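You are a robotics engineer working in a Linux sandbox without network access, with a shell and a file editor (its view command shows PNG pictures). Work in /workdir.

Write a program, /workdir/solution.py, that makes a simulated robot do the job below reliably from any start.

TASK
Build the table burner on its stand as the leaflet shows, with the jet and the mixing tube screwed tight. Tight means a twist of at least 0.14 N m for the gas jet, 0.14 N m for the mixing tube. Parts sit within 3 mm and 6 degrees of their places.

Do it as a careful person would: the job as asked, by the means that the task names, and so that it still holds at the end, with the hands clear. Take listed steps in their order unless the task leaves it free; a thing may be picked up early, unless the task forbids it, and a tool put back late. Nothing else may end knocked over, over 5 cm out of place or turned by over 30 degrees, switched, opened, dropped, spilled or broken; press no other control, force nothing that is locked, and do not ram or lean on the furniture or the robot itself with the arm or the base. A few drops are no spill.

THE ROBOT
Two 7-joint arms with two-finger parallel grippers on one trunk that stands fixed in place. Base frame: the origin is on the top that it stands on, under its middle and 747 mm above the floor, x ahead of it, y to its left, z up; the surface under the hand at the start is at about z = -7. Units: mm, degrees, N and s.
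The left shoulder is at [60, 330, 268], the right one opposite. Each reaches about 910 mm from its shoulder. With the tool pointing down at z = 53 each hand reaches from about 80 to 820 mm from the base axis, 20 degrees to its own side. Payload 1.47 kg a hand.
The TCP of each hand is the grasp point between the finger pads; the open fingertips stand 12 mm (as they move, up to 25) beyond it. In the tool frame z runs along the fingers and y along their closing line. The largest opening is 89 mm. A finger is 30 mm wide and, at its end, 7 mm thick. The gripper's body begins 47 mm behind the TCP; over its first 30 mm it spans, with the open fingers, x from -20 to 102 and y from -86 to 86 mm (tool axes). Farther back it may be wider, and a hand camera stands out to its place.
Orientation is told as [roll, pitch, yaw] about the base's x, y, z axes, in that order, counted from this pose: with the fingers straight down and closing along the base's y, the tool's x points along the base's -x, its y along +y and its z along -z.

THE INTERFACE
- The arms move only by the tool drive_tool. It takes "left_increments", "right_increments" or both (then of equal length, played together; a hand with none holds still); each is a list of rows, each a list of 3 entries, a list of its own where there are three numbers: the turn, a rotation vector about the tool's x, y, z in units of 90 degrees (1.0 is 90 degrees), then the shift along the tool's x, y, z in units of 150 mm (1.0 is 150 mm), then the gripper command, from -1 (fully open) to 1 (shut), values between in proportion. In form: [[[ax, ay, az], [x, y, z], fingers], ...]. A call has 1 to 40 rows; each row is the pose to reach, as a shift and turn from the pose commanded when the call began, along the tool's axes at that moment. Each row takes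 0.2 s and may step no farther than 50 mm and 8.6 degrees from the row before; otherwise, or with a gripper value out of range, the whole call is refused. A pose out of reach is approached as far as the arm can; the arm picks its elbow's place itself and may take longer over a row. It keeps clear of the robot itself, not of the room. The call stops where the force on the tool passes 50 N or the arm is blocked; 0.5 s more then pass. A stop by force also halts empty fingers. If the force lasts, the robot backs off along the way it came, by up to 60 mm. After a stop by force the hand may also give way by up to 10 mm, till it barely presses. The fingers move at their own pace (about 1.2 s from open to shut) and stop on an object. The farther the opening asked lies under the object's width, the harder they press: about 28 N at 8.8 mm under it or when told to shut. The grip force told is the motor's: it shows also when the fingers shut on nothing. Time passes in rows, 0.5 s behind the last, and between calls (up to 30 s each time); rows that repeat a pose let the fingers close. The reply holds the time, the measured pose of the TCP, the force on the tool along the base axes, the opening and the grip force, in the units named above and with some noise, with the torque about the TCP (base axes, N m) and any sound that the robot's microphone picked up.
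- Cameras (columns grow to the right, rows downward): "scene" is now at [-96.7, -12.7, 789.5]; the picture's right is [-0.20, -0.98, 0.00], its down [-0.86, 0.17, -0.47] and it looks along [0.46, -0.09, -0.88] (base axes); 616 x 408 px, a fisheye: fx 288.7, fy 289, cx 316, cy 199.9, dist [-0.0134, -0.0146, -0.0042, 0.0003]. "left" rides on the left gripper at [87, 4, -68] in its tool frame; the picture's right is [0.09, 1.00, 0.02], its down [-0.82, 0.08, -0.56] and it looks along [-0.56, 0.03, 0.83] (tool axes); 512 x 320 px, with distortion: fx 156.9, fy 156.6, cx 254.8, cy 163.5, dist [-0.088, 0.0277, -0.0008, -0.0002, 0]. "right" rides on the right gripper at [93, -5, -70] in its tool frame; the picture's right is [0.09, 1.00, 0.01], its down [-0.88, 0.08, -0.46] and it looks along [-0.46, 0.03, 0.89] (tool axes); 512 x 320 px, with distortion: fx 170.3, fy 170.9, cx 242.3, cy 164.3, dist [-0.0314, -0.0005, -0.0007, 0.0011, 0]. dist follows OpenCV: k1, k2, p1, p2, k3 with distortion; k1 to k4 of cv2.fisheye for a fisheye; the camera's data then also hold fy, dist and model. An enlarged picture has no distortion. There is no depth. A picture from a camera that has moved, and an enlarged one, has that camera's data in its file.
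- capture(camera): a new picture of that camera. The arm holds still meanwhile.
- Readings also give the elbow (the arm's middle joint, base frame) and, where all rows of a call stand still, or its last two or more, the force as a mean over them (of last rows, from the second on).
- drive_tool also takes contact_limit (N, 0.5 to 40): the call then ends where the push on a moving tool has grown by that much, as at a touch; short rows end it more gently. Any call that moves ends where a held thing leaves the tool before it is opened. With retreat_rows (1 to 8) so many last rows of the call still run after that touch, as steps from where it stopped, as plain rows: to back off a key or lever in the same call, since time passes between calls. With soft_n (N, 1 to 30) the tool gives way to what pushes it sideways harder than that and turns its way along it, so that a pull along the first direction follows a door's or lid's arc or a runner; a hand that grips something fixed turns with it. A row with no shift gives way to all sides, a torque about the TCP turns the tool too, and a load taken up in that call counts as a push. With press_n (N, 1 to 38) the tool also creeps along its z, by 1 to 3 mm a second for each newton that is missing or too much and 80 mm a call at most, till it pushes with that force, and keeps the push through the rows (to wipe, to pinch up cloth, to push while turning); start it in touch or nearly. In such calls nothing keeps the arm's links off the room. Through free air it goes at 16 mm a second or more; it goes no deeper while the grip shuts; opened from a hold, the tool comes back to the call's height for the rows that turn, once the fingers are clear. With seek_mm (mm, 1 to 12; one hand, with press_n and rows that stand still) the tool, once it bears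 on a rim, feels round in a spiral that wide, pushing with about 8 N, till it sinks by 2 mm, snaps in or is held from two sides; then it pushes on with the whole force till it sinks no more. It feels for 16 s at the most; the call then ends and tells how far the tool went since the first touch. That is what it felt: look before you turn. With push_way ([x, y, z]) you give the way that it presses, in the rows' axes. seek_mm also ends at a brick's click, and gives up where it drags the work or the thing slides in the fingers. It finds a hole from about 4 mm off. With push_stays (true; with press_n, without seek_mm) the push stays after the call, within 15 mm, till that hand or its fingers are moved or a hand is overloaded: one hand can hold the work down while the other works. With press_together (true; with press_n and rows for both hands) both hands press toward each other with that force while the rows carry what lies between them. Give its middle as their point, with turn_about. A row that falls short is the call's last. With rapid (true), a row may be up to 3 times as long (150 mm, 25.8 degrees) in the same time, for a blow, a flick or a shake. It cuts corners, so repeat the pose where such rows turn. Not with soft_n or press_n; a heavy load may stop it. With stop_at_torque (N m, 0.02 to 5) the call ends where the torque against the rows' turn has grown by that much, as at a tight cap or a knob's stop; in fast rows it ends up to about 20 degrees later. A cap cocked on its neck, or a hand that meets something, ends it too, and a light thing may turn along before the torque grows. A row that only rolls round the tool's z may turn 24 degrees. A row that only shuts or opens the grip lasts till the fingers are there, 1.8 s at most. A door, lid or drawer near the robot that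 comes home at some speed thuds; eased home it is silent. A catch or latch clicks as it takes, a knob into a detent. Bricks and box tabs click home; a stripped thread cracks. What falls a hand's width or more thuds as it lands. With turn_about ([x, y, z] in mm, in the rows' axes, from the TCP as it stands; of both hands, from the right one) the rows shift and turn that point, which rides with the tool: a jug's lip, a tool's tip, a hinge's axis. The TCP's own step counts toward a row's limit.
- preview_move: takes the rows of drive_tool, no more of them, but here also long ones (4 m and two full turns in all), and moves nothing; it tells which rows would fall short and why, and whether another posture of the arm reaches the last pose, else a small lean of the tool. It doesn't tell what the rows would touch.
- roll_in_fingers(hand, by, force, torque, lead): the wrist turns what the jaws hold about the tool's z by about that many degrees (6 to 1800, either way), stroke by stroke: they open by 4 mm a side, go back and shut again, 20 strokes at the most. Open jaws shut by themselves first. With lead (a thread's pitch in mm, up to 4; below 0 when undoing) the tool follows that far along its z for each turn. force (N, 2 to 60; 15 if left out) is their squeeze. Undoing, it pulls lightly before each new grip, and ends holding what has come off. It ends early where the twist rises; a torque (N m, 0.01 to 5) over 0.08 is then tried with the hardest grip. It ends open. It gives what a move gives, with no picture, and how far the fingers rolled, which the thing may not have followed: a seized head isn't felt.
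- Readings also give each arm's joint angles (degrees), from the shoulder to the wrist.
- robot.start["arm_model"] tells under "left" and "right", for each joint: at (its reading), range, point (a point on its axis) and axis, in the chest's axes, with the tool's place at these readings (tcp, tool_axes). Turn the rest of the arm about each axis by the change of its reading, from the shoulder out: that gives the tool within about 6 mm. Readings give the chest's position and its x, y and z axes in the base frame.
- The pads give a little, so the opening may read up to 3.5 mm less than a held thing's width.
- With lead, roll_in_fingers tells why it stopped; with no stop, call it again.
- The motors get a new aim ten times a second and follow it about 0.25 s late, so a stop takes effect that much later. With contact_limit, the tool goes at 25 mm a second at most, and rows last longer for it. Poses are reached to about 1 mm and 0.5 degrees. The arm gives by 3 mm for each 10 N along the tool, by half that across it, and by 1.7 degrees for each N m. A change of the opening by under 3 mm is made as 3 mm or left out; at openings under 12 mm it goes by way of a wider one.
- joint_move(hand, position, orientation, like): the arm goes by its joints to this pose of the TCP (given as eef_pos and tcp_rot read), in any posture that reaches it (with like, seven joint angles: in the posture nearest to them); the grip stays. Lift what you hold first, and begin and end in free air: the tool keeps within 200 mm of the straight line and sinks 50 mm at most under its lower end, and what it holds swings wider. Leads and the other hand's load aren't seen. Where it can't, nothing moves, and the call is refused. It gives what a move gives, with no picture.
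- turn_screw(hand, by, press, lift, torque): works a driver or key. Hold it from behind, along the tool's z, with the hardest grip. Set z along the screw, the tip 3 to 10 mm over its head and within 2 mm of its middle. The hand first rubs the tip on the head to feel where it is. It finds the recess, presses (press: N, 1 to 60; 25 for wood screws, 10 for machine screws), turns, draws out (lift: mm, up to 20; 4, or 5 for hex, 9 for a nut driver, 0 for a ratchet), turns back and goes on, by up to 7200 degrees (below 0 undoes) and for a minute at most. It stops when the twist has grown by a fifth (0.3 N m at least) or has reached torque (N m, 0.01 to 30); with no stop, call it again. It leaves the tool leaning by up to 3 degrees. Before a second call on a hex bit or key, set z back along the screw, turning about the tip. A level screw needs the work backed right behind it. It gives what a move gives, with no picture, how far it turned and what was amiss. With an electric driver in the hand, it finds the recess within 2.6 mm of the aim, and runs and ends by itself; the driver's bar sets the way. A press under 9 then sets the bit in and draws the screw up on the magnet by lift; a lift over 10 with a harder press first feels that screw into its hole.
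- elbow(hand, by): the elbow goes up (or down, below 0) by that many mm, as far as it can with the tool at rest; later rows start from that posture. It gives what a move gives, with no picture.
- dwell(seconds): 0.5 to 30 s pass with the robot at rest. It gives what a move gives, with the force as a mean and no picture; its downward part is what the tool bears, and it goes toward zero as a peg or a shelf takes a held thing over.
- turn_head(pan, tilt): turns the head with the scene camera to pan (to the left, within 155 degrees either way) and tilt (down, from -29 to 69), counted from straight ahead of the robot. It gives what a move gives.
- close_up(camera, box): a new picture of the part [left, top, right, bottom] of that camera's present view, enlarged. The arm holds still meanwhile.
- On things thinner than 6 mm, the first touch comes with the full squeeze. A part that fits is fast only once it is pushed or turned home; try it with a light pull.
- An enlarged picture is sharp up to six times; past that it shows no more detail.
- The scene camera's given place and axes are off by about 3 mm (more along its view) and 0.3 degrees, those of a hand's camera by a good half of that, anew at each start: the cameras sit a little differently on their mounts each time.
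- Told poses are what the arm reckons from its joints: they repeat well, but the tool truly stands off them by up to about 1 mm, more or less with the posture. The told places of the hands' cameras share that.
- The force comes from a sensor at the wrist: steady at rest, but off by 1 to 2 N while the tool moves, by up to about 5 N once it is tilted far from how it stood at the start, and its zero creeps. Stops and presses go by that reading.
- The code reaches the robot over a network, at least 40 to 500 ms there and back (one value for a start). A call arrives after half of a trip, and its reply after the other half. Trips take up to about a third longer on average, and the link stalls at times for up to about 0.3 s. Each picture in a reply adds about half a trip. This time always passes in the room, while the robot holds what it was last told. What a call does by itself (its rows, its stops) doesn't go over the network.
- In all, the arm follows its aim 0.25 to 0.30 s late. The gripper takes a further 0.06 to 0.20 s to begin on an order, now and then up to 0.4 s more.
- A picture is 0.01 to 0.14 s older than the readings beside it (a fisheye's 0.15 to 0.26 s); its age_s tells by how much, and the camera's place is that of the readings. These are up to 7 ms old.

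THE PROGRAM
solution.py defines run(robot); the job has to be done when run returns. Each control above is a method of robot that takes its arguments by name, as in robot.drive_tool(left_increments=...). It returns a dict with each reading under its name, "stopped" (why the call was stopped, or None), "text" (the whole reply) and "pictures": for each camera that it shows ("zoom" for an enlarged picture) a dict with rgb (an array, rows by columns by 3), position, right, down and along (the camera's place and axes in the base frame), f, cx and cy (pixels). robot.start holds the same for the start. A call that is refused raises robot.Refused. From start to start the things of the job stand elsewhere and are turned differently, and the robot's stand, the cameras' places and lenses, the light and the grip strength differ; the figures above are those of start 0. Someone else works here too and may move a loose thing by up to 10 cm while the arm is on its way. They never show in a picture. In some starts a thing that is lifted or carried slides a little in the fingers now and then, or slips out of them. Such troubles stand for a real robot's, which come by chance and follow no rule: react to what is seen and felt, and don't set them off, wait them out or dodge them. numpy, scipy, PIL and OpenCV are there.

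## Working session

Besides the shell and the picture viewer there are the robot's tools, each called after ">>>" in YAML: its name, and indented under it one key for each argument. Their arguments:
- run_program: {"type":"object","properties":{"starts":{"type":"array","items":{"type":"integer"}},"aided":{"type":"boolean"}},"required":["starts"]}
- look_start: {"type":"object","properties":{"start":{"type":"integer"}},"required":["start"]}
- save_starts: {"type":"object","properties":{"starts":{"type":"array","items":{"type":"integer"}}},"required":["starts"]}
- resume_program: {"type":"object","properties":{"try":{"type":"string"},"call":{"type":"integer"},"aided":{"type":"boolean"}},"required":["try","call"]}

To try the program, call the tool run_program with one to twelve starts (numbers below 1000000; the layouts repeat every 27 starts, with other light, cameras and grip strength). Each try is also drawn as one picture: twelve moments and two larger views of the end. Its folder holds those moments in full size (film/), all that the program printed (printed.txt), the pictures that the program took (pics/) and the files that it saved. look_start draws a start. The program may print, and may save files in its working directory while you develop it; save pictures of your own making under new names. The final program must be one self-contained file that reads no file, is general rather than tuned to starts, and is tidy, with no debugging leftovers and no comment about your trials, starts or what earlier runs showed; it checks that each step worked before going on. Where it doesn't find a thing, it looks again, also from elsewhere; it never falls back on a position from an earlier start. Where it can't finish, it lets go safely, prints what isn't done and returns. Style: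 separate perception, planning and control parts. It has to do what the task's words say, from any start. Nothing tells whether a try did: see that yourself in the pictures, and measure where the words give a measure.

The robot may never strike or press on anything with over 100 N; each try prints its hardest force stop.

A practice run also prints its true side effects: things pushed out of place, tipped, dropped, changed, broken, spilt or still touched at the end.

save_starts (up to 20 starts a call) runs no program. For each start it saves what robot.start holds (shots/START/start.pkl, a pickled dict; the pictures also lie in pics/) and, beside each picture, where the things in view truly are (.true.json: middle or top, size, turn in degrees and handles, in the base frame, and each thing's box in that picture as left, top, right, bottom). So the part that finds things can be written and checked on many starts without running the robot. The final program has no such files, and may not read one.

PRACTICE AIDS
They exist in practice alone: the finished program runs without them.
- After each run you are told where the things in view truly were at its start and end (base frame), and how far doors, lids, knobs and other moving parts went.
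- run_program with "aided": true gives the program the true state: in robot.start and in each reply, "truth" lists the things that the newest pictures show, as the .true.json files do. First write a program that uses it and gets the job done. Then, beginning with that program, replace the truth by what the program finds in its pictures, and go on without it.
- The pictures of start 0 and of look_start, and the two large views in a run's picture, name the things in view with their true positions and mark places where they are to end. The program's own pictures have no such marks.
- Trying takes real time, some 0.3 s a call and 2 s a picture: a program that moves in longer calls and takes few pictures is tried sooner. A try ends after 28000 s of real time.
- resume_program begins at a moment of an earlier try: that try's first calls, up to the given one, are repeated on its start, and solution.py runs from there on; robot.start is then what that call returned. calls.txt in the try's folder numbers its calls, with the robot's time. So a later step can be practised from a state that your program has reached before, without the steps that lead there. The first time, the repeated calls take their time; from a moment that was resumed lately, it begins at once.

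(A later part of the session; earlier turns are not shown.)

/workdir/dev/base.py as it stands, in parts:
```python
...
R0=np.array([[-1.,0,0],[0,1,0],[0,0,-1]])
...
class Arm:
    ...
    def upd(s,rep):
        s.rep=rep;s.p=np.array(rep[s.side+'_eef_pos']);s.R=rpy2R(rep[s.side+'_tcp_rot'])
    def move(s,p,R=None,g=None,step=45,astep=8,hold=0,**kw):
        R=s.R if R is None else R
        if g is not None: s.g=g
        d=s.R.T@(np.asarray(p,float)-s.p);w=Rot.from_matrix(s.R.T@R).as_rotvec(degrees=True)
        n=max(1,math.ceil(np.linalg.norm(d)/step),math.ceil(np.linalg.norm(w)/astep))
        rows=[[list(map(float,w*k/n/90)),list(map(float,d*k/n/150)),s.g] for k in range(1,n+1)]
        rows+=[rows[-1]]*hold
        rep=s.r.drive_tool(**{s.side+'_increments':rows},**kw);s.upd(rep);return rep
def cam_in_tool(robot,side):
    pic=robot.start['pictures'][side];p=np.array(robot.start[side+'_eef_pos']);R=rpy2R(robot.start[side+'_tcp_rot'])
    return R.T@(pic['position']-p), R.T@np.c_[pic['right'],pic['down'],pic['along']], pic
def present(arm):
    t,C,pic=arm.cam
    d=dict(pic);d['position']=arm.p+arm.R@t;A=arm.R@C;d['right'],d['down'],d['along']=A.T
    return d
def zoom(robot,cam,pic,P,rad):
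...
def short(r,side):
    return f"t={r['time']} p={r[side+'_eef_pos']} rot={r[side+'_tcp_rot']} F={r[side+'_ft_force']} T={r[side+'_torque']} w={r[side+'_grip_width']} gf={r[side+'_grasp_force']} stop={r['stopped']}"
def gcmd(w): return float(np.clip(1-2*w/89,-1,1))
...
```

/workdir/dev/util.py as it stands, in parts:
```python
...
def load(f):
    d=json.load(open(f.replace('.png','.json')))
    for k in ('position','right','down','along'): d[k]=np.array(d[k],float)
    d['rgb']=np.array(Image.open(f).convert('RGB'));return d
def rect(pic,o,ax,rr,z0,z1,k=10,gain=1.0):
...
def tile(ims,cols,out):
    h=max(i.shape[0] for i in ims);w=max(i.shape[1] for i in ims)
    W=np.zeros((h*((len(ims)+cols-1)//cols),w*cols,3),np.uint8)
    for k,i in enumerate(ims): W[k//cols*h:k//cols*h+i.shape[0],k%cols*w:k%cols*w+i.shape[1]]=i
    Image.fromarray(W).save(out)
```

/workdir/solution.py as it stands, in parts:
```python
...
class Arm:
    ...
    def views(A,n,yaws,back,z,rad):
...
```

View /workdir/pics/a.png

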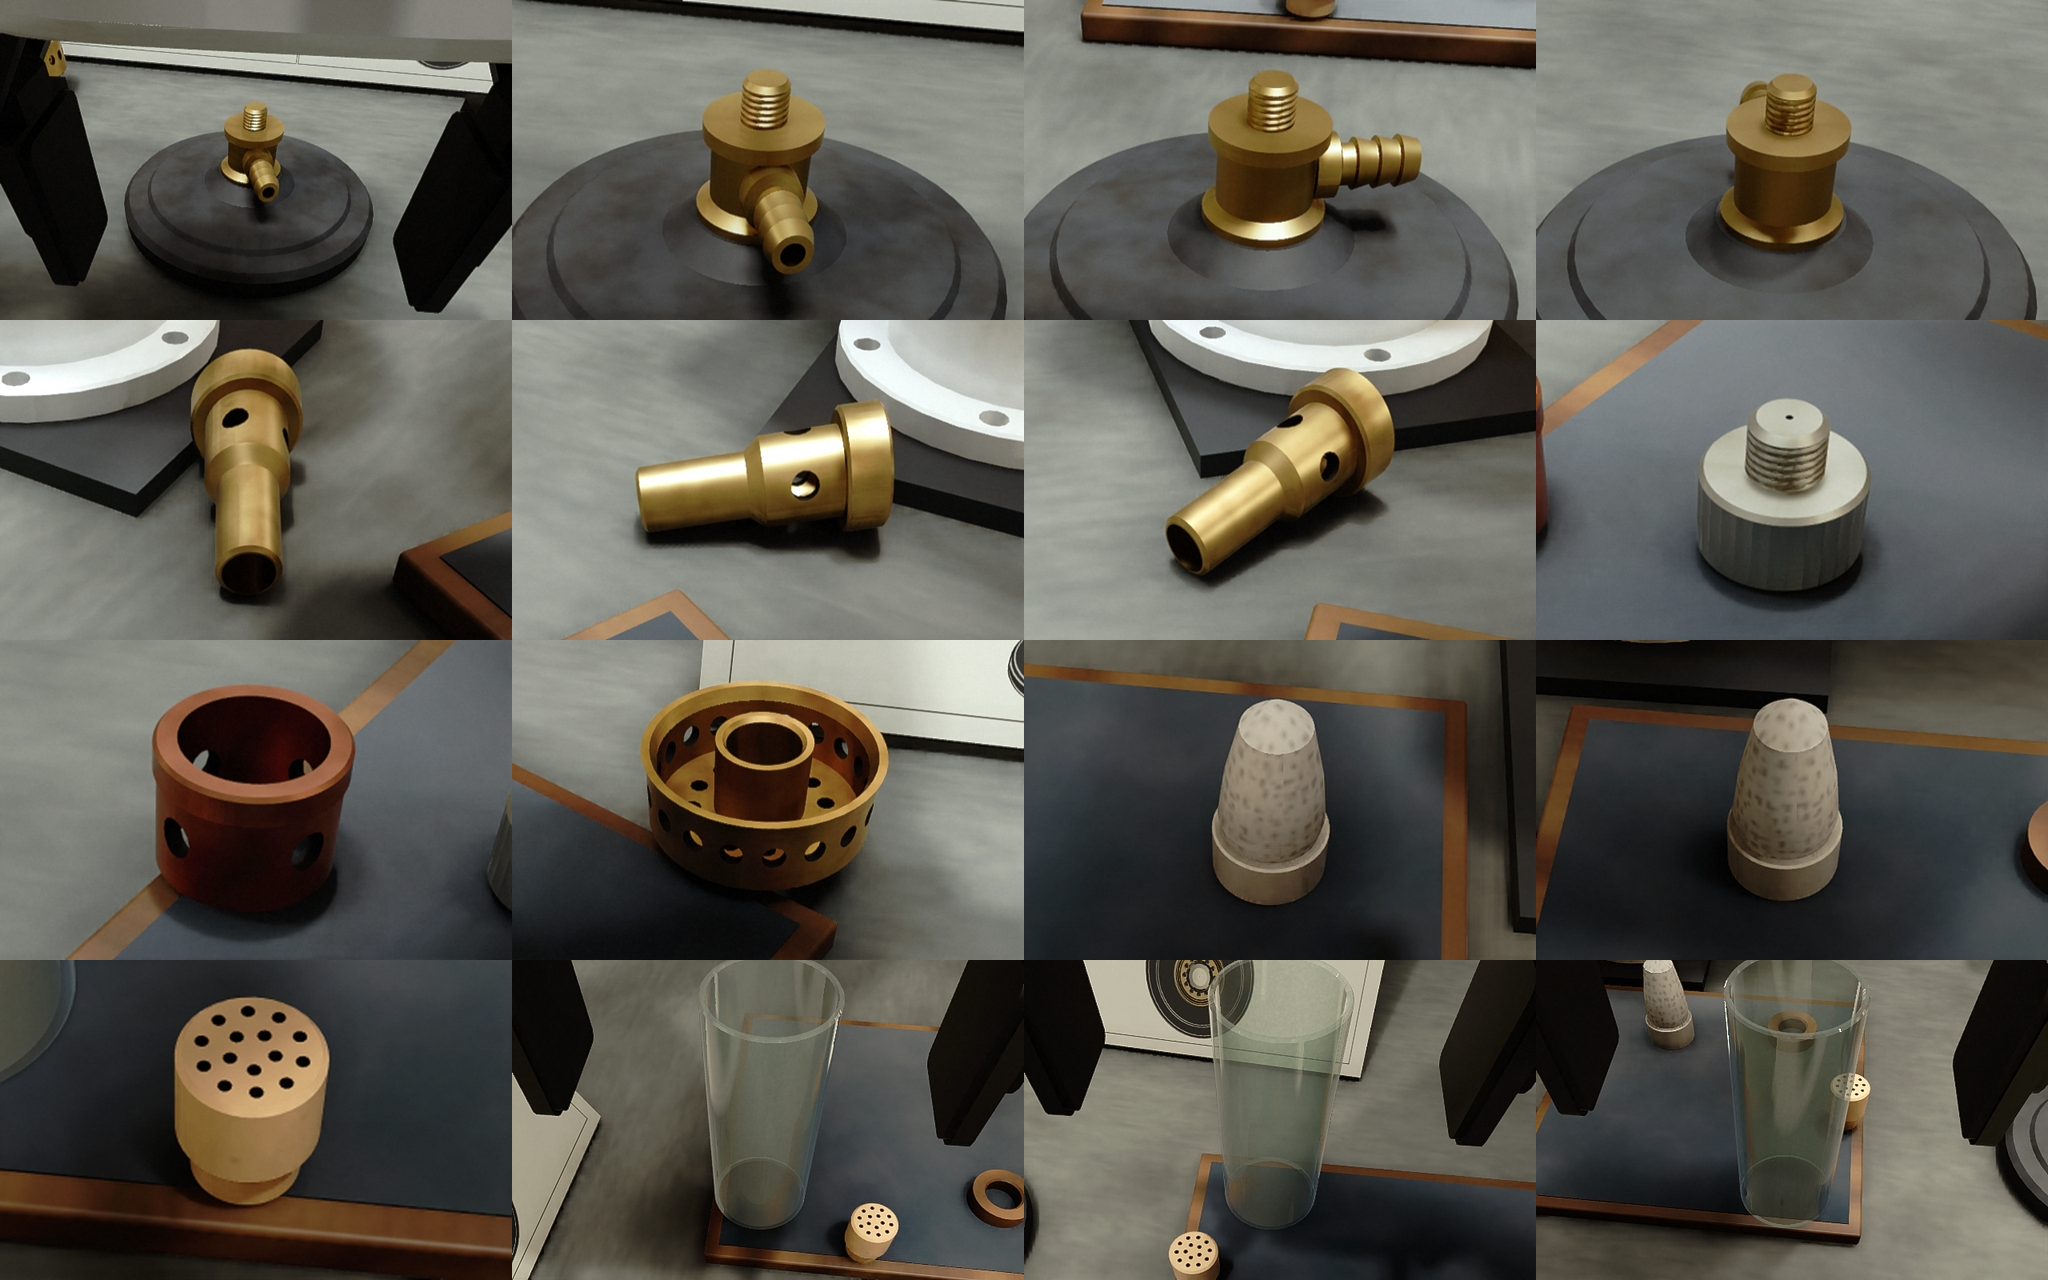

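```bash
cd /workdir/dev; cat > t1.py <<'E'
from util import *
import pickle
V=pickle.load(open('../runs/006_start0/views.pkl','rb'))
Z=[0,0,1]
P='../runs/004_start0/pics/'
a=np.radians(-66);t=np.radians(98);ax=np.array([np.cos(a)*np.sin(t),np.sin(a)*np.sin(t),np.cos(t)])
ims=[rect(V[7][2],[297,18,-7],Z,35,0,70,8,1.5),
rect(V[15][2],np.array([168,278,6])-ax*33.5,ax,35,-3,72,8,1.5),
rect(load(P+'037_zoom.png'),[330,60,260-29],Z,20,-5,30,14,1.5),
rect(load(P+'057_zoom.png'),[330,60,260-37],Z,20,-5,30,14,1.5),
rect(load(P+'078_zoom.png'),[330,60,260-50],Z,35,-5,50,8,1.5),
rect(load(P+'118_zoom.png'),[330,-60,260-42],Z,20,-5,35,14,1.5),
rect(V[37][2],[212,-274,4],Z,35,-10,65,8,1.5),
rect(V[6][2],[297,18,-7],Z,70,-50,70,4,2),
]
tile(ims,4,'../pics/a.png')
E
python3 t1.py
```

```text
(no output)
```

View /workdir/pics/a.png

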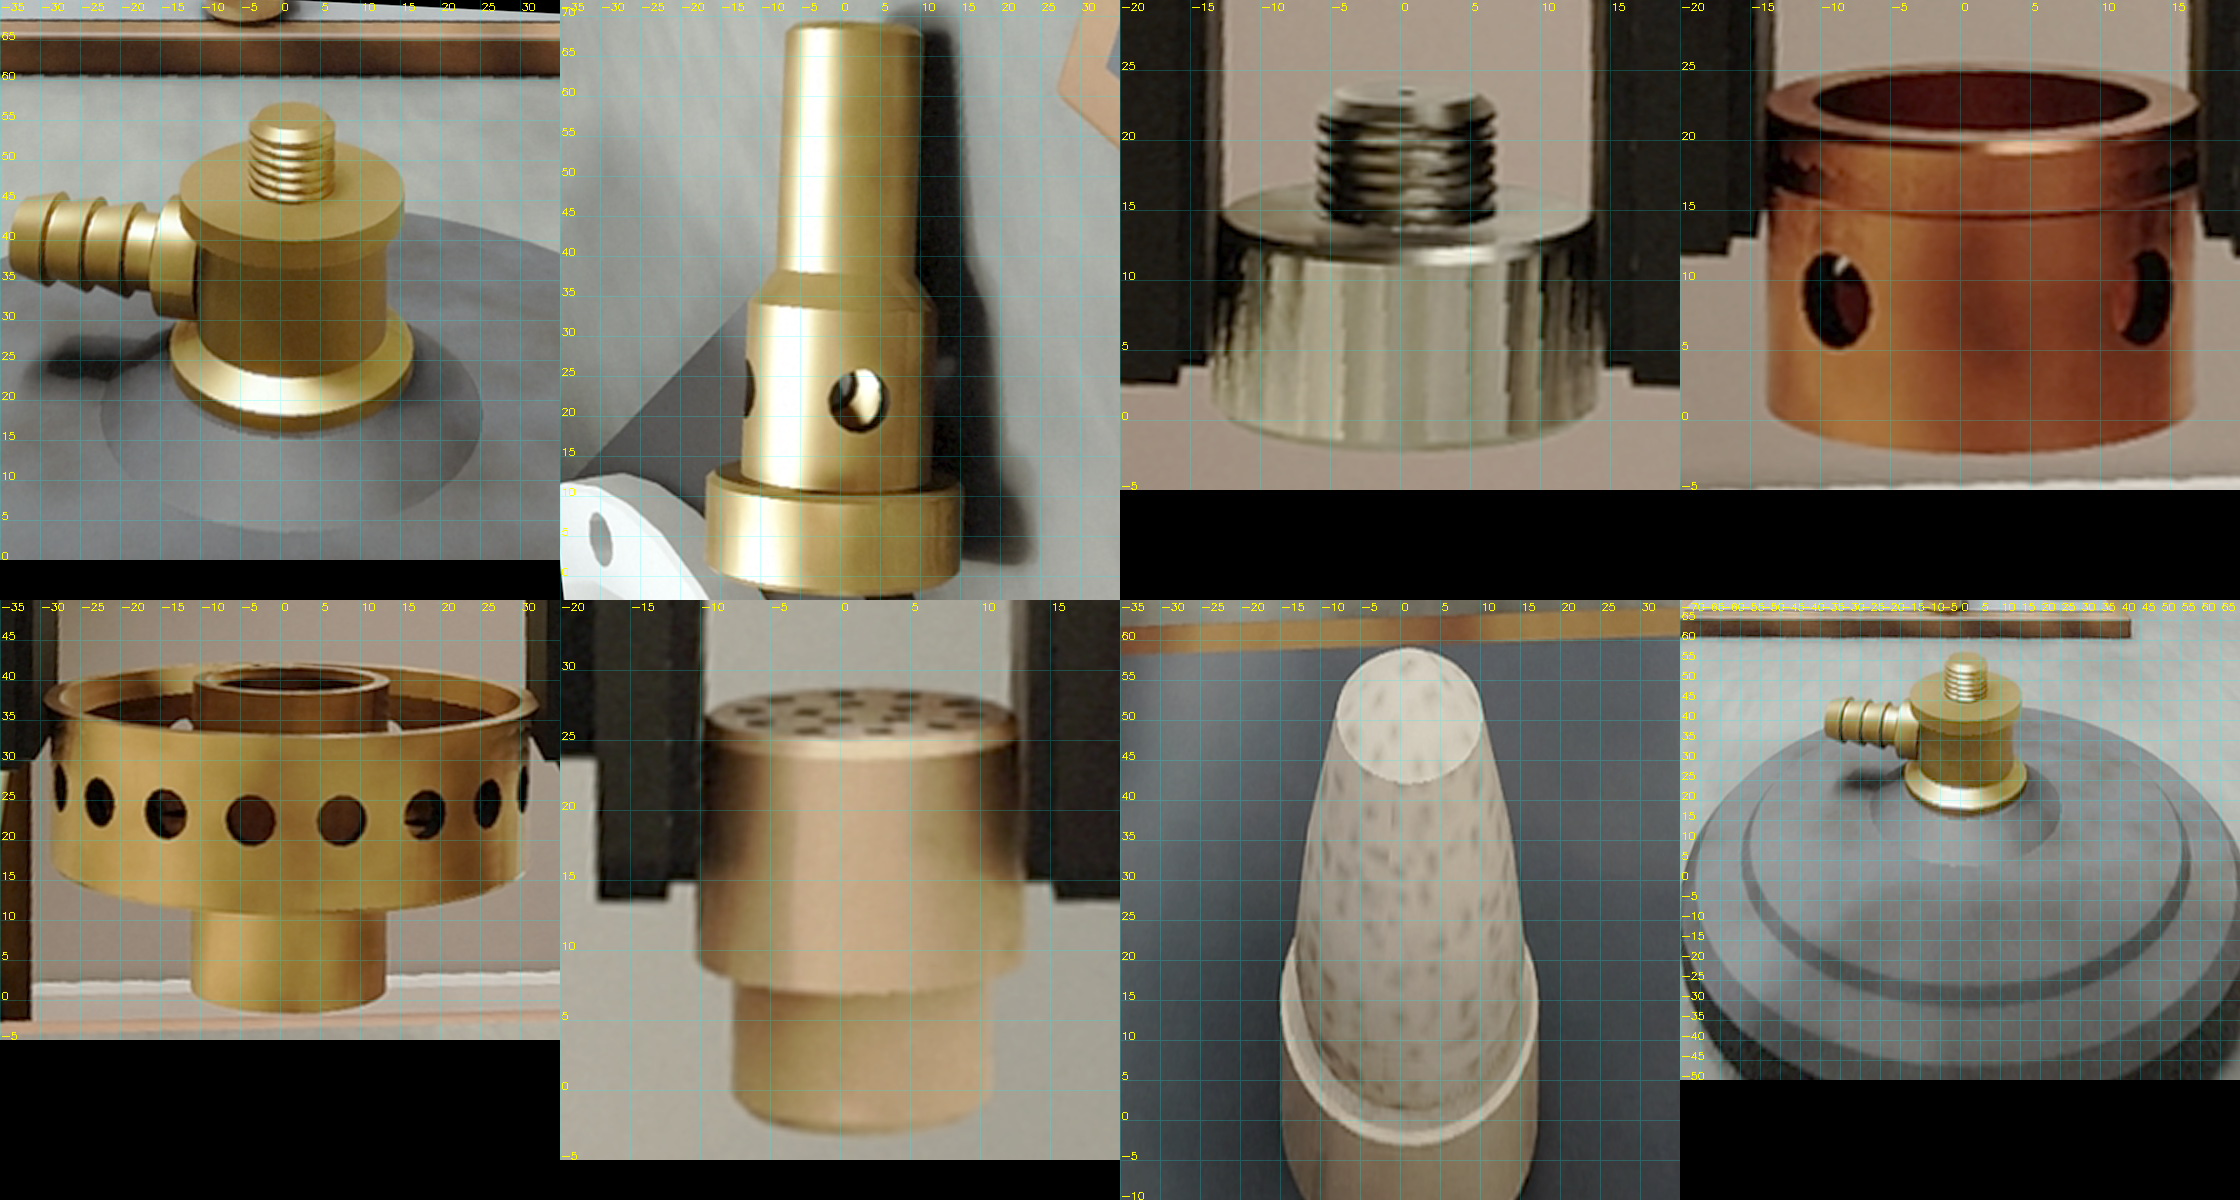

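```bash
cd /workdir/dev; cat > sor.py <<'E'
import numpy as np, cv2
from scipy.spatial.transform import Rotation as Rot
def unit(v): 
    v=np.asarray(v,float);return v/np.linalg.norm(v,axis=-1,keepdims=True)
class View:
    def __init__(s,pic):
        s.rgb=pic['rgb'];s.c=np.array(pic['position'],float)
        s.A=Rot.from_matrix(np.c_[pic['right'],pic['down'],pic['along']]).as_matrix()
        s.f=pic['f'];s.pp=np.array([pic['cx'],pic['cy']]);s.h,s.w=s.rgb.shape[:2]
        g=cv2.GaussianBlur(np.log(s.rgb.astype(np.float32)+40),(0,0),0.8)
        gx=cv2.Scharr(g,-1,1,0)/32;gy=cv2.Scharr(g,-1,0,1)/32
        a=(gx*gx-gy*gy).mean(2);b=2*(gx*gy).mean(2);m2=np.hypot(a,b)+1e-12;m=np.sqrt(m2)
        k=m/(m+0.04)/m2
        s.F=np.dstack([a*k,b*k])
    def project(s,P,c=None,A=None):
        q=(P-(s.c if c is None else c))@(s.A if A is None else A)
        return s.pp+s.f*q[...,:2]/q[...,2:]
def hidden(prof,P,eye):
    D=eye-P;D=unit(D)
    a=prof;b=np.roll(prof,-1,0)
    dr=(b-a)[:,0];dz=(b-a)[:,1];dz=np.where(abs(dz)<1e-3,1e-3,dz)
    k=dr/dz
    r0=a[:,0]+k*(P[:,2:]-a[:,1]);r1=k*D[:,2:]
    A=(D[:,:2]**2).sum(1)[:,None]-r1*r1;B=(P[:,:2]*D[:,:2]).sum(1)[:,None]-r0*r1;C=(P[:,:2]**2).sum(1)[:,None]-r0*r0
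    disc=B*B-A*C;root=np.sqrt(np.maximum(disc,0));hit=np.zeros(A.shape,bool)
    for sg in (-1,1):
        t=(-B+sg*root)/(A+1e-15);u=(P[:,2:]+t*D[:,2:]-a[:,1])/dz
        hit|=(disc>=0)&(t>0.3)&(u>=0)&(u<=1)
    return hit.any(1)
def samples(prof,eye,step,glass=False):
    """eye in the local frame, with eye y = 0; returns (i,t,phi,kind)"""
    n=len(prof);out=[]
    for i in range(n):
        p,q,o=prof[i],prof[(i+1)%n],prof[i-1]
        if p[0]>0.1 and unit(q-p)@unit(p-o)<0.94:
            m=int(np.clip(2*np.pi*p[0]/step,12,200));ph=(np.arange(m)+0.5)*2*np.pi/m
            out.append(np.c_[np.full(m,i),np.zeros(m),ph,np.zeros(m)])
        d=q-p
        if abs(d[1])>1.5 and max(p[0],q[0])>0.1:
            cs=(p[0]+(eye[2]-p[1])*d[0]/d[1])/eye[0]
            if abs(cs)<1:
                m=max(1,int(np.hypot(*d)*eye[0]/np.linalg.norm(eye)/step));t=(np.arange(m)+0.5)/m
                for sg in (-1,1): out.append(np.c_[np.full(m,i),t,np.full(m,sg*np.arccos(cs)),np.ones(m)])
    S=np.concatenate(out)
    if not glass: S=S[~hidden(prof,points(prof,S)[0],eye)]
    return S
def points(prof,S):
    i=S[:,0].astype(int);d=np.roll(prof,-1,0)[i]-prof[i];p=prof[i]+S[:,1:2]*d;c,s=np.cos(S[:,2]),np.sin(S[:,2])
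    T=np.where(S[:,3:]>0,np.c_[d[:,0]*c,d[:,0]*s,d[:,1]],np.c_[-s,c,0*c])
    return np.c_[p[:,0]*c,p[:,0]*s,p[:,1]],unit(T)
def frame(o,ax,eye):
    e=eye-o;x=unit(e-ax*(e@ax));return np.c_[x,np.cross(ax,x),ax]
def match(v,uv,nrm,sig):
    K=int(np.ceil(2.5*sig))+1;off=np.arange(-K,K+.1,0.5)
    xy=(uv[:,None]+off[None,:,None]*nrm[:,None]).astype(np.float32)
    F=cv2.remap(v.F,xy[...,0],xy[...,1],cv2.INTER_CUBIC)
    r=F[...,0]*(nrm[:,:1]**2-nrm[:,1:]**2)+F[...,1]*2*nrm[:,:1]*nrm[:,1:]
    m=np.hypot(F[...,0],F[...,1])+1e-9
    a,b,c=r[:,:-2],r[:,1:-1],r[:,2:]
    pk=(b>a)&(b>=c)&(b>0.7*m[:,1:-1])
    at=off[1:-1]+0.25*(c-a)/np.maximum(2*b-a-c,1e-6)*pk
    w=pk*b*b*np.exp(-.5*(at/sig)**2)
    j=w.argmax(1);k=np.arange(len(j))
    return at[k,j],np.sqrt(w[k,j])
E
cat > prof0.py <<'E'
P0=dict(
stand=[(0,0),(66,0),(66,7),(63,11),(55,12),(53,14.5),(23.5,19),(15,24.5),(15,26.5),(12,29),(12,42),(14,42.5),(14,46),(5.3,46),(5.3,54),(4.2,55.3),(0,55.3)],
jet=[(5,0),(13,0),(13.8,0.8),(13.8,13),(13,13.8),(6.4,13.8),(6.4,21),(5,22.3),(0,22.3),(0,10),(5,10)],
tube=[(6.4,0),(15.2,0),(16,0.8),(16,11),(15.2,11.7),(11.7,11.7),(11.7,33.5),(8.5,37.5),(8.5,66),(7.6,67),(6.4,67)],
shutter=[(12.2,0),(14.4,0),(15.1,0.7),(15.1,16),(15.6,16.5),(15.6,20.5),(14.9,21.2),(12.2,21.2)],
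gallery=[(9,0),(12.2,0),(12.2,14),(29.7,16),(29.7,33),(30.8,35.5),(29.2,35.5),(27.5,33),(27.5,18.5),(12.2,18.5),(12.2,38),(9.7,38)],
head=[(0,0),(8.5,0),(9.3,0.8),(9.3,9.5),(11.7,9.5),(11.7,26),(10.8,27),(0,27.6)],
mantle=[(12.2,0),(16,0),(16,14),(14.2,14),(13.5,26),(12,38),(9,51),(0,55),(0,50),(12.2,14)],
chimney=[(24,0),(26.4,0),(26.4,117),(24,117)])
E
cat > fitprof.py <<'E'
from sor import *
from util import *
from prof0 import P0
import pickle
V=pickle.load(open('../runs/006_start0/views.pkl','rb'))
key={'burner stand':'stand','gas jet':'jet','mixing tube':'tube','air shutter':'shutter','pierced gallery':'gallery','clay burner head':'head','tall mantle':'mantle','glass chimney':'chimney'}
a=np.radians(-64);t=np.radians(98);ax=np.array([np.cos(a)*np.sin(t),np.sin(a)*np.sin(t),np.cos(t)])
Z=np.array([0,0,1.])
pose={'stand':([297,18,-7],Z),'jet':([324,278,4],Z),'tube':(np.array([168,278,6])-33.5*ax,ax),'shutter':([322,223,4],Z),'gallery':([430,190,-7],Z),'head':([285,-149,4],Z),'mantle':([212,-274,4],Z),'chimney':([344,-182,4],Z)}
obs=[(key[v[0]],key[v[0]],v[1],View(v[2])) for v in V]
P='../runs/004_start0/pics/'
for n,f,o,side in [('jet','037',[330,60,231],'right'),('shutter','057',[330,60,223],'right'),('gallery','078',[330,60,211],'right'),('head','118',[330,-60,218],'left'),('chimney','100',[330,-60,141],'left'),
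   ('jet','040',0,'left'),('shutter','061',0,'left'),('gallery','081',0,'left'),('head','122',0,'right'),('chimney','103',0,'right')]:
    if o: pose[n+'H']=(o,Z)
    obs.append((n,n+'H',side,View(load(P+f+'_zoom.png'))))
idx={};x0=[];sd=[]
def add(k,v,s): idx[k]=np.arange(len(x0),len(x0)+len(v));x0.extend(v);sd.extend(s)
for k in pose: add(('pose',k),list(pose[k][0])+[0,0,0],[3,3,3]+[0.05 if k=='tube' or k[-1]=='H' else 1e-4]*3)
for k in P0: add(('prof',k),list(np.ravel(P0[k])),[1e-4 if u==0 else 0.5 for u in np.ravel(P0[k])])
for k in ('left','right'): add(('cam',k),[0]*7,[2]*3+[.004]*3+[1e-5])
for i in range(len(obs)): add(('v',i),[0]*3,[.15]*3)
x0=np.array(x0,float);sd=np.array(sd);x=x0.copy()
def geom(x,i):
    n,pk,side,v=obs[i];p=x[idx['pose',pk]];c=x[idx['cam',side]]
    return x[idx['prof',n]].reshape(-1,2),p[:3],Rot.from_rotvec(p[3:]).apply(pose[pk][1]),v.c+v.A@c[:3]+x[idx['v',i]],v.A@Rot.from_rotvec(c[3:6]).as_matrix()@np.diag([1,1,1+c[6]])
def proj(x,i,S):
    prof,o,ax,c,A=geom(x,i);M=frame(o,ax,c);Pp,T=points(prof,S);v=obs[i][3]
    uv=v.project(o+Pp@M.T,c,A);return uv,v.project(o+(Pp+.01*T)@M.T,c,A)-uv
for it,sig in enumerate([2,2,1.5,1.5,1,1,1,.7,.7,.7,.5,.5,.5,.5,.35,.35,.35,.25,.25,.25]):
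    s2=sd.copy()
    if it<6:
        for k in P0: s2[idx['prof',k]]=1e-4
    H=np.diag(1/s2**2);g=(x0-x)/s2**2;sc=[]
    for i,(n,pk,side,v) in enumerate(obs):
        prof,o,ax,c,A=geom(x,i);M=frame(o,ax,c);S=samples(prof,(c-o)@M,1.5,n=='chimney')
        uv,T=proj(x,i,S);nrm=unit(T[:,::-1]*[1,-1]);mm=np.linalg.norm(c-o)/v.f
        d,w=match(v,uv,nrm,max(sig/mm,1));sc.append(w.mean())
        ii=np.concatenate([idx['pose',pk],idx['prof',n],idx['cam',side],idx['v',i]]);J=[]
        for j in ii:
            y=x.copy();y[j]+=1e-4;J.append(((proj(y,i,S)[0]-uv)*nrm).sum(1)/1e-4)
        J=np.array(J).T*mm;W=w*w/(sig*1.5)**2
        H[np.ix_(ii,ii)]+=J.T@(J*W[:,None]);g[ii]+=J.T@(W*d*mm)
    x+=np.linalg.solve(H,g)
np.set_printoptions(precision=2,suppress=True,linewidth=200)
print(np.array(sc))
for k in idx:
    if k[0]=='prof': print(k[1],'=',[tuple(round(float(u),1) for u in p) for p in x[idx[k]].reshape(-1,2)])
    elif k[0]!='v': print(k,x[idx[k]][:3],np.degrees(x[idx[k]][3:]))
print('view sd',np.array([x[idx['v',i]] for i in range(len(obs))]).std(0))
ims=[]
for i in [6,7,15,17,19,25,31,56,37,43,49,58]:
    n,pk,side,v=obs[i];prof,o,ax,c,A=geom(x,i);S=samples(prof,(c-o)@frame(o,ax,c),2,n=='chimney');uv,T=proj(x,i,S)
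    im=cv2.resize((255*(v.rgb/255.)**.7).astype(np.uint8),None,fx=1.5,fy=1.5,interpolation=cv2.INTER_CUBIC)
    for p in (uv+.5)*1.5-.5: cv2.circle(im,(int(round(p[0])),int(round(p[1]))),1,(0,255,0),-1)
    ims.append(im[::-1,::-1][:,130:640])
tile(ims,4,'../pics/a.png')
E
time python3 fitprof.py
```

```text
[0.64 0.37 0.58 0.34 0.65 0.37 0.59 0.34 0.69 0.41 0.64 0.36 0.65 0.67 0.6  0.58 0.69 0.67 0.74 0.71 0.74 0.69 0.64 0.63 0.67 0.71 0.73 0.7  0.68 0.68 0.72 0.78 0.73 0.72 0.71 0.74 0.83 0.83 0.83
 0.82 0.83 0.83 0.77 0.82 0.77 0.75 0.74 0.74 0.56 0.49 0.42 0.43 0.5  0.44 0.52 0.66 0.6  0.54 0.41 0.63 0.61 0.6  0.54 0.32]
('pose', 'stand') [297.75  18.26  -4.29] [-0. -0.  0.]
('pose', 'jet') [324.48 278.25   4.09] [ 0. -0. -0.]
('pose', 'tube') [152.29 307.04  11.04] [ 0.   -0.44  2.8 ]
('pose', 'shutter') [321.8  223.11   4.35] [-0. -0. -0.]
('pose', 'gallery') [429.59 189.97  -6.07] [-0. -0. -0.]
('pose', 'head') [ 284.21 -148.32    3.78] [0. 0. 0.]
('pose', 'mantle') [ 212.36 -273.89    4.2 ] [ 0.  0. -0.]
('pose', 'chimney') [ 343.43 -181.54    3.47] [-0.01 -0.    0.  ]
('pose', 'jetH') [331.09  59.22 230.19] [-0.28 -0.29  0.  ]
('pose', 'shutterH') [329.69  60.21 222.57] [-0.57 -0.1   0.  ]
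('pose', 'galleryH') [330.18  60.32 210.03] [-0.28 -0.4   0.  ]
('pose', 'headH') [330.92 -58.55 218.57] [-1.54  0.9   0.  ]
('pose', 'chimneyH') [333.01 -60.68 140.87] [-0.08 -1.57  0.  ]
stand = [(0.0, 0.0), (65.8, 0.0), (66.1, 9.5), (62.9, 12.8), (53.3, 14.0), (53.3, 14.0), (23.4, 18.1), (15.0, 23.5), (15.0, 25.6), (11.7, 27.9), (11.7, 42.0), (13.8, 41.6), (13.9, 44.8), (5.4, 45.3), (5.3, 52.3), (4.2, 53.4), (-0.0, 55.1)]
jet = [(5.0, 0.0), (13.0, -0.0), (13.9, 0.8), (13.9, 12.9), (13.1, 13.9), (6.4, 13.9), (6.4, 21.3), (5.2, 22.5), (0.0, 22.3), (0.0, 10.0), (5.0, 10.0)]
tube = [(6.4, 0.0), (15.1, -0.0), (16.0, 0.7), (16.0, 10.9), (15.1, 11.8), (11.8, 11.8), (11.7, 33.2), (8.6, 37.3), (8.5, 66.2), (6.9, 67.2), (6.9, 67.2)]
shutter = [(12.8, 0.0), (14.4, 0.0), (15.4, -0.1), (15.2, 15.9), (16.0, 16.5), (16.0, 20.6), (15.4, 21.3), (12.1, 21.3)]
gallery = [(9.0, 0.0), (12.4, -0.0), (12.1, 14.0), (29.7, 16.0), (29.5, 34.7), (31.0, 36.0), (28.7, 36.1), (27.0, 32.8), (27.1, 19.0), (12.2, 18.9), (12.3, 38.2), (9.5, 37.1)]
head = [(0.0, 0.0), (8.5, -0.0), (9.2, 0.9), (9.0, 9.7), (11.8, 10.5), (11.8, 26.0), (11.8, 26.7), (0.0, 27.6)]
mantle = [(12.2, 0.0), (16.0, 0.0), (16.1, 13.9), (16.0, 13.8), (13.8, 26.0), (11.9, 37.7), (9.1, 48.8), (0.0, 55.0), (0.0, 50.0), (12.2, 14.0)]
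chimney = [(23.8, 0.0), (26.3, -0.0), (26.5, 117.1), (23.8, 117.1)]
('cam', 'left') [-1.59  1.16  1.21] [-0.04  0.21 -0.03  0.  ]
('cam', 'right') [-0.17 -0.83  0.6 ] [ 0.15 -0.09  0.16 -0.  ]
view sd [0.09 0.12 0.11]
real	0m13.548s
user	0m23.560s
sys	0m0.184s
```

View /workdir/pics/a.png

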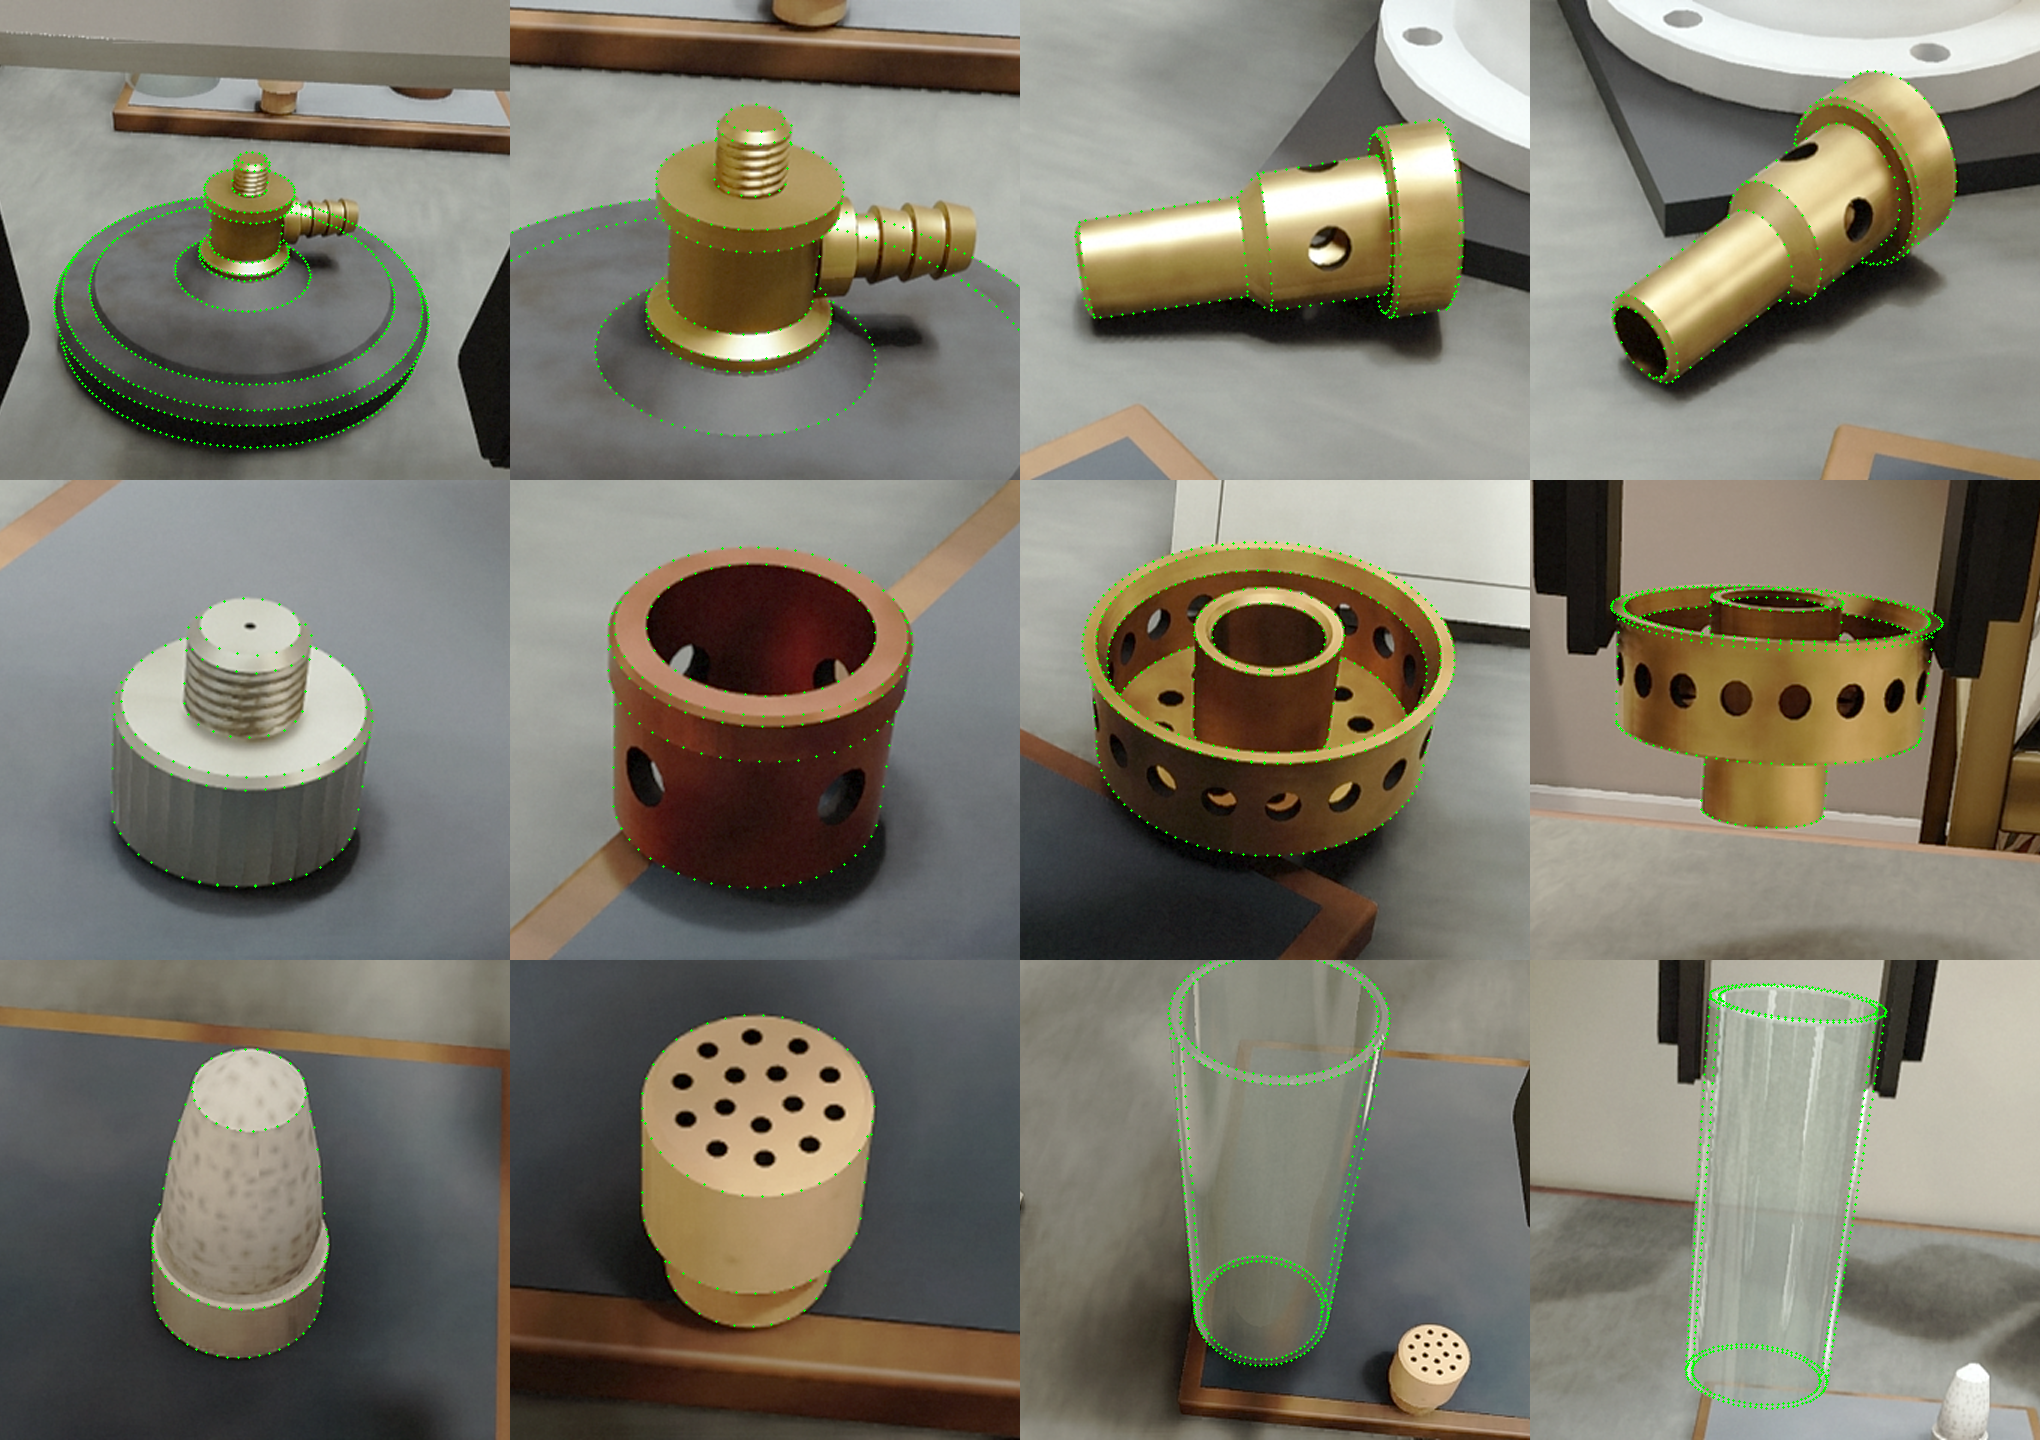

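```bash
cd /workdir/dev; cat > prof0.py <<'E'
import numpy as np
PN=dict(
stand=[(0,0),(61.5,0),(62.4,1.2),(62.4,11),(59.4,14),(50.3,15.3),(48.5,17.2),(22,19),(14,24),(14,26),(11,28.2),(11,40),(13,41.2),(13,44.2),(5,44.2),(5,51),(3.9,52.2),(0,52.2)],
jet=[(5,0),(12.3,0),(13,0.8),(13,12.2),(12.3,13),(6,13),(6,20),(4.9,21.1),(0,21.1),(0,10),(5,10)],
tube=[(6,0),(14.3,0),(15,0.7),(15,10.3),(14.3,11),(11,11),(11,31.3),(8,35.1),(8,62.3),(7.3,63.2),(6.2,63.2)],
shutter=[(11.4,0),(14.4,0),(14.4,15),(15,15.5),(15,19.4),(14.5,20),(11.4,20)],
gallery=[(8.5,0),(11.6,0),(11.6,13),(28,15),(28,31),(29.1,34),(27.2,34),(25.5,31),(25.5,18),(11.6,18),(11.6,36),(10.2,36),(8.9,34.8)],
head=[(0,0),(8,0),(8.5,0.8),(8.5,10),(11,10),(11,24.2),(9.8,25.4),(0,26)],
mantle=[(11.5,0),(15,0),(15,13),(13.3,13),(13,24.5),(11.2,35.6),(8.6,46),(0,52),(0,47),(11.5,13)],
chimney=[(22.5,0),(25,0),(25,110),(22.5,110)])
P0={k:np.array(v)*1.061 for k,v in PN.items()}
E
sed -i "s/round(float(u),1) for u in p/round(float(u)\/1.061,1) for u in p/; s/1e-4 if u==0 else 0.5/1e-4 if u==0 else 0.2/; s/'stand':(\[297,18,-7\]/'stand':([297.7,18.2,-6.4]/; s/^x0=np.array(x0,float);sd=np.array(sd);x=x0.copy()/&;x[idx['cam','left'][:3]]=[-1.59,1.16,1.21];x[idx['cam','right'][:3]]=[-.17,-.83,.6]/; s/enumerate(\[2,2,1.5,1.5,1,1,1,/enumerate([1.5,1.5,1,1,1,.7,.7,.5,.5,.5,.5,.4,.4,/; s/if it<6/if it<13/; s/,.7,.7,.7,.5,.5,.5,.5,.35/,.4,.4,.4,.35/" fitprof.py; python3 fitprof.py
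```

```text
[0.65 0.37 0.6  0.34 0.67 0.37 0.6  0.34 0.7  0.42 0.64 0.37 0.65 0.67 0.59 0.58 0.69 0.67 0.74 0.7  0.74 0.69 0.64 0.63 0.66 0.71 0.73 0.7  0.67 0.68 0.73 0.74 0.74 0.68 0.71 0.7  0.78 0.79 0.77
 0.77 0.76 0.78 0.64 0.66 0.68 0.68 0.66 0.69 0.56 0.49 0.42 0.43 0.5  0.44 0.52 0.66 0.61 0.51 0.41 0.63 0.6  0.6  0.62 0.32]
('pose', 'stand') [297.76  18.26  -6.25] [-0. -0. -0.]
('pose', 'jet') [324.47 278.24   4.12] [ 0. -0.  0.]
('pose', 'tube') [152.35 307.    11.1 ] [ 0.03 -0.42  2.76]
('pose', 'shutter') [321.8  223.1    4.36] [ 0.  0. -0.]
('pose', 'gallery') [429.59 189.98  -6.07] [-0. -0.  0.]
('pose', 'head') [ 284.21 -148.32    4.63] [ 0. -0. -0.]
('pose', 'mantle') [ 212.36 -273.88    4.52] [0. 0. 0.]
('pose', 'chimney') [ 343.43 -181.54    3.72] [-0.01 -0.    0.  ]
('pose', 'jetH') [331.12  59.31 230.2 ] [-0.27 -0.27  0.  ]
('pose', 'shutterH') [329.71  60.22 222.55] [-0.72 -0.06  0.  ]
('pose', 'galleryH') [330.21  60.36 210.04] [-0.33 -0.39  0.  ]
('pose', 'headH') [331.01 -57.87 218.73] [ 0.73 -0.79 -0.  ]
('pose', 'chimneyH') [332.96 -60.6  141.19] [-0.05 -1.57  0.  ]
stand = [(0.0, 0.0), (60.8, 0.0), (62.0, 1.9), (62.3, 10.8), (59.4, 13.9), (50.2, 15.0), (48.3, 16.9), (22.1, 18.9), (14.1, 24.0), (14.1, 26.0), (11.0, 28.1), (11.0, 40.0), (13.0, 41.1), (13.1, 44.1), (5.0, 44.1), (5.0, 51.1), (4.0, 52.2), (0.0, 52.2)]
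jet = [(5.0, 0.0), (12.3, -0.0), (13.1, 0.7), (13.1, 12.1), (12.3, 13.1), (6.0, 13.0), (6.0, 20.1), (4.9, 21.2), (0.0, 21.1), (0.0, 10.0), (5.0, 10.0)]
tube = [(6.0, 0.0), (14.3, -0.0), (15.1, 0.6), (15.1, 10.2), (14.3, 11.1), (11.1, 11.0), (11.1, 31.2), (8.1, 35.1), (8.0, 62.4), (6.5, 63.3), (6.5, 63.3)]
shutter = [(11.9, 0.0), (14.5, -0.0), (14.3, 15.0), (15.1, 15.5), (15.1, 19.4), (14.5, 20.1), (11.4, 20.1)]
gallery = [(8.5, 0.0), (11.6, -0.0), (11.6, 13.0), (28.0, 15.1), (27.6, 31.6), (29.2, 33.9), (27.1, 34.0), (25.5, 30.9), (25.5, 18.0), (11.5, 17.9), (11.6, 36.0), (9.9, 36.0), (9.0, 34.8)]
head = [(0.0, 0.0), (8.1, -0.0), (8.8, 0.6), (8.4, 10.0), (11.2, 9.7), (11.1, 24.6), (10.1, 25.8), (0.0, 26.0)]
mantle = [(11.5, 0.0), (15.1, 0.0), (15.1, 13.0), (14.1, 13.0), (13.0, 24.5), (11.1, 35.6), (8.6, 45.8), (0.0, 52.0), (0.0, 47.0), (11.5, 13.0)]
chimney = [(22.4, 0.0), (24.8, -0.0), (24.9, 110.2), (22.4, 110.2)]
('cam', 'left') [-1.49  1.03  1.13] [-0.07  0.2  -0.    0.  ]
('cam', 'right') [-0.16 -0.71  0.85] [ 0.14 -0.09  0.18 -0.  ]
view sd [0.1  0.12 0.11]
```

```bash
cd /workdir; cat >> dev/base.py <<'E'
def ext(w): return 25.0-55+math.sqrt(55**2-(w/2-9)**2)
def tail(r): return r['text'].split('head pan')[1].split('\n',1)[-1] if 'head pan' in r['text'] else r['text']
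def tr(r,*ns): return [(t['name'],t['centre'],t['yaw'],t['tilt'],t['foot_top_z']) for t in r.get('truth',[]) if any(n in t['name'] for n in ns)]
def pr(l,r,side='left'): print(l,short(r,side).replace('the force on the tool changed by as much as was asked; the commanded pose now lies on the row\'s line, as far along as the tool got','TOUCH'))
def fine(A,p,R=R0,**k):
    A.move(p,R,hold=3,**k)
    return A.move(p,R,hold=3)
E
cat dev/base.py > solution.py; cat >> solution.py <<'E'
def run(robot):
    L=Arm(robot,'left');R=Arm(robot,'right')
    L.cam=cam_in_tool(robot,'left');R.cam=cam_in_tool(robot,'right')
    R.move([330,-380,330],R0)
    S=np.array([297.76,18.26,-6.3]);J=np.array([324.47,278.24,4.2]);Z=np.array([0,0,1.])
    h=3+ext(28)
    L.move(J+Z*100,R0,g=gcmd(45));pr('over',fine(L,J+Z*h))
    pr('grip',L.move(L.p,g=gcmd(24),hold=2))
    L.move(J+Z*130,R0);L.move(S+Z*130,R0)
    pr('above',fine(L,S+Z*(58+h)))
    for i in range(3): pr('dwell',robot.dwell(seconds=0.5))
    r=L.move(S+Z*(42+h),R0,step=0.6,contact_limit=3);pr('touch',r);print(L.p[2]-h-S[2],tail(r),tr(r,'jet','stand'))
    for i in range(5):
        t=time.time()
        r=robot.roll_in_fingers(hand='left',by=540,lead=1.5,torque=0.2);L.upd(r);pr('roll',r);print(L.p[2]-h-S[2],r['left_joint angles'],tail(r),tr(r,'jet','stand'),time.time()-t)
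        zoom(robot,'left',present(L),S+Z*55,30)
E
```

```text
(no output)
```

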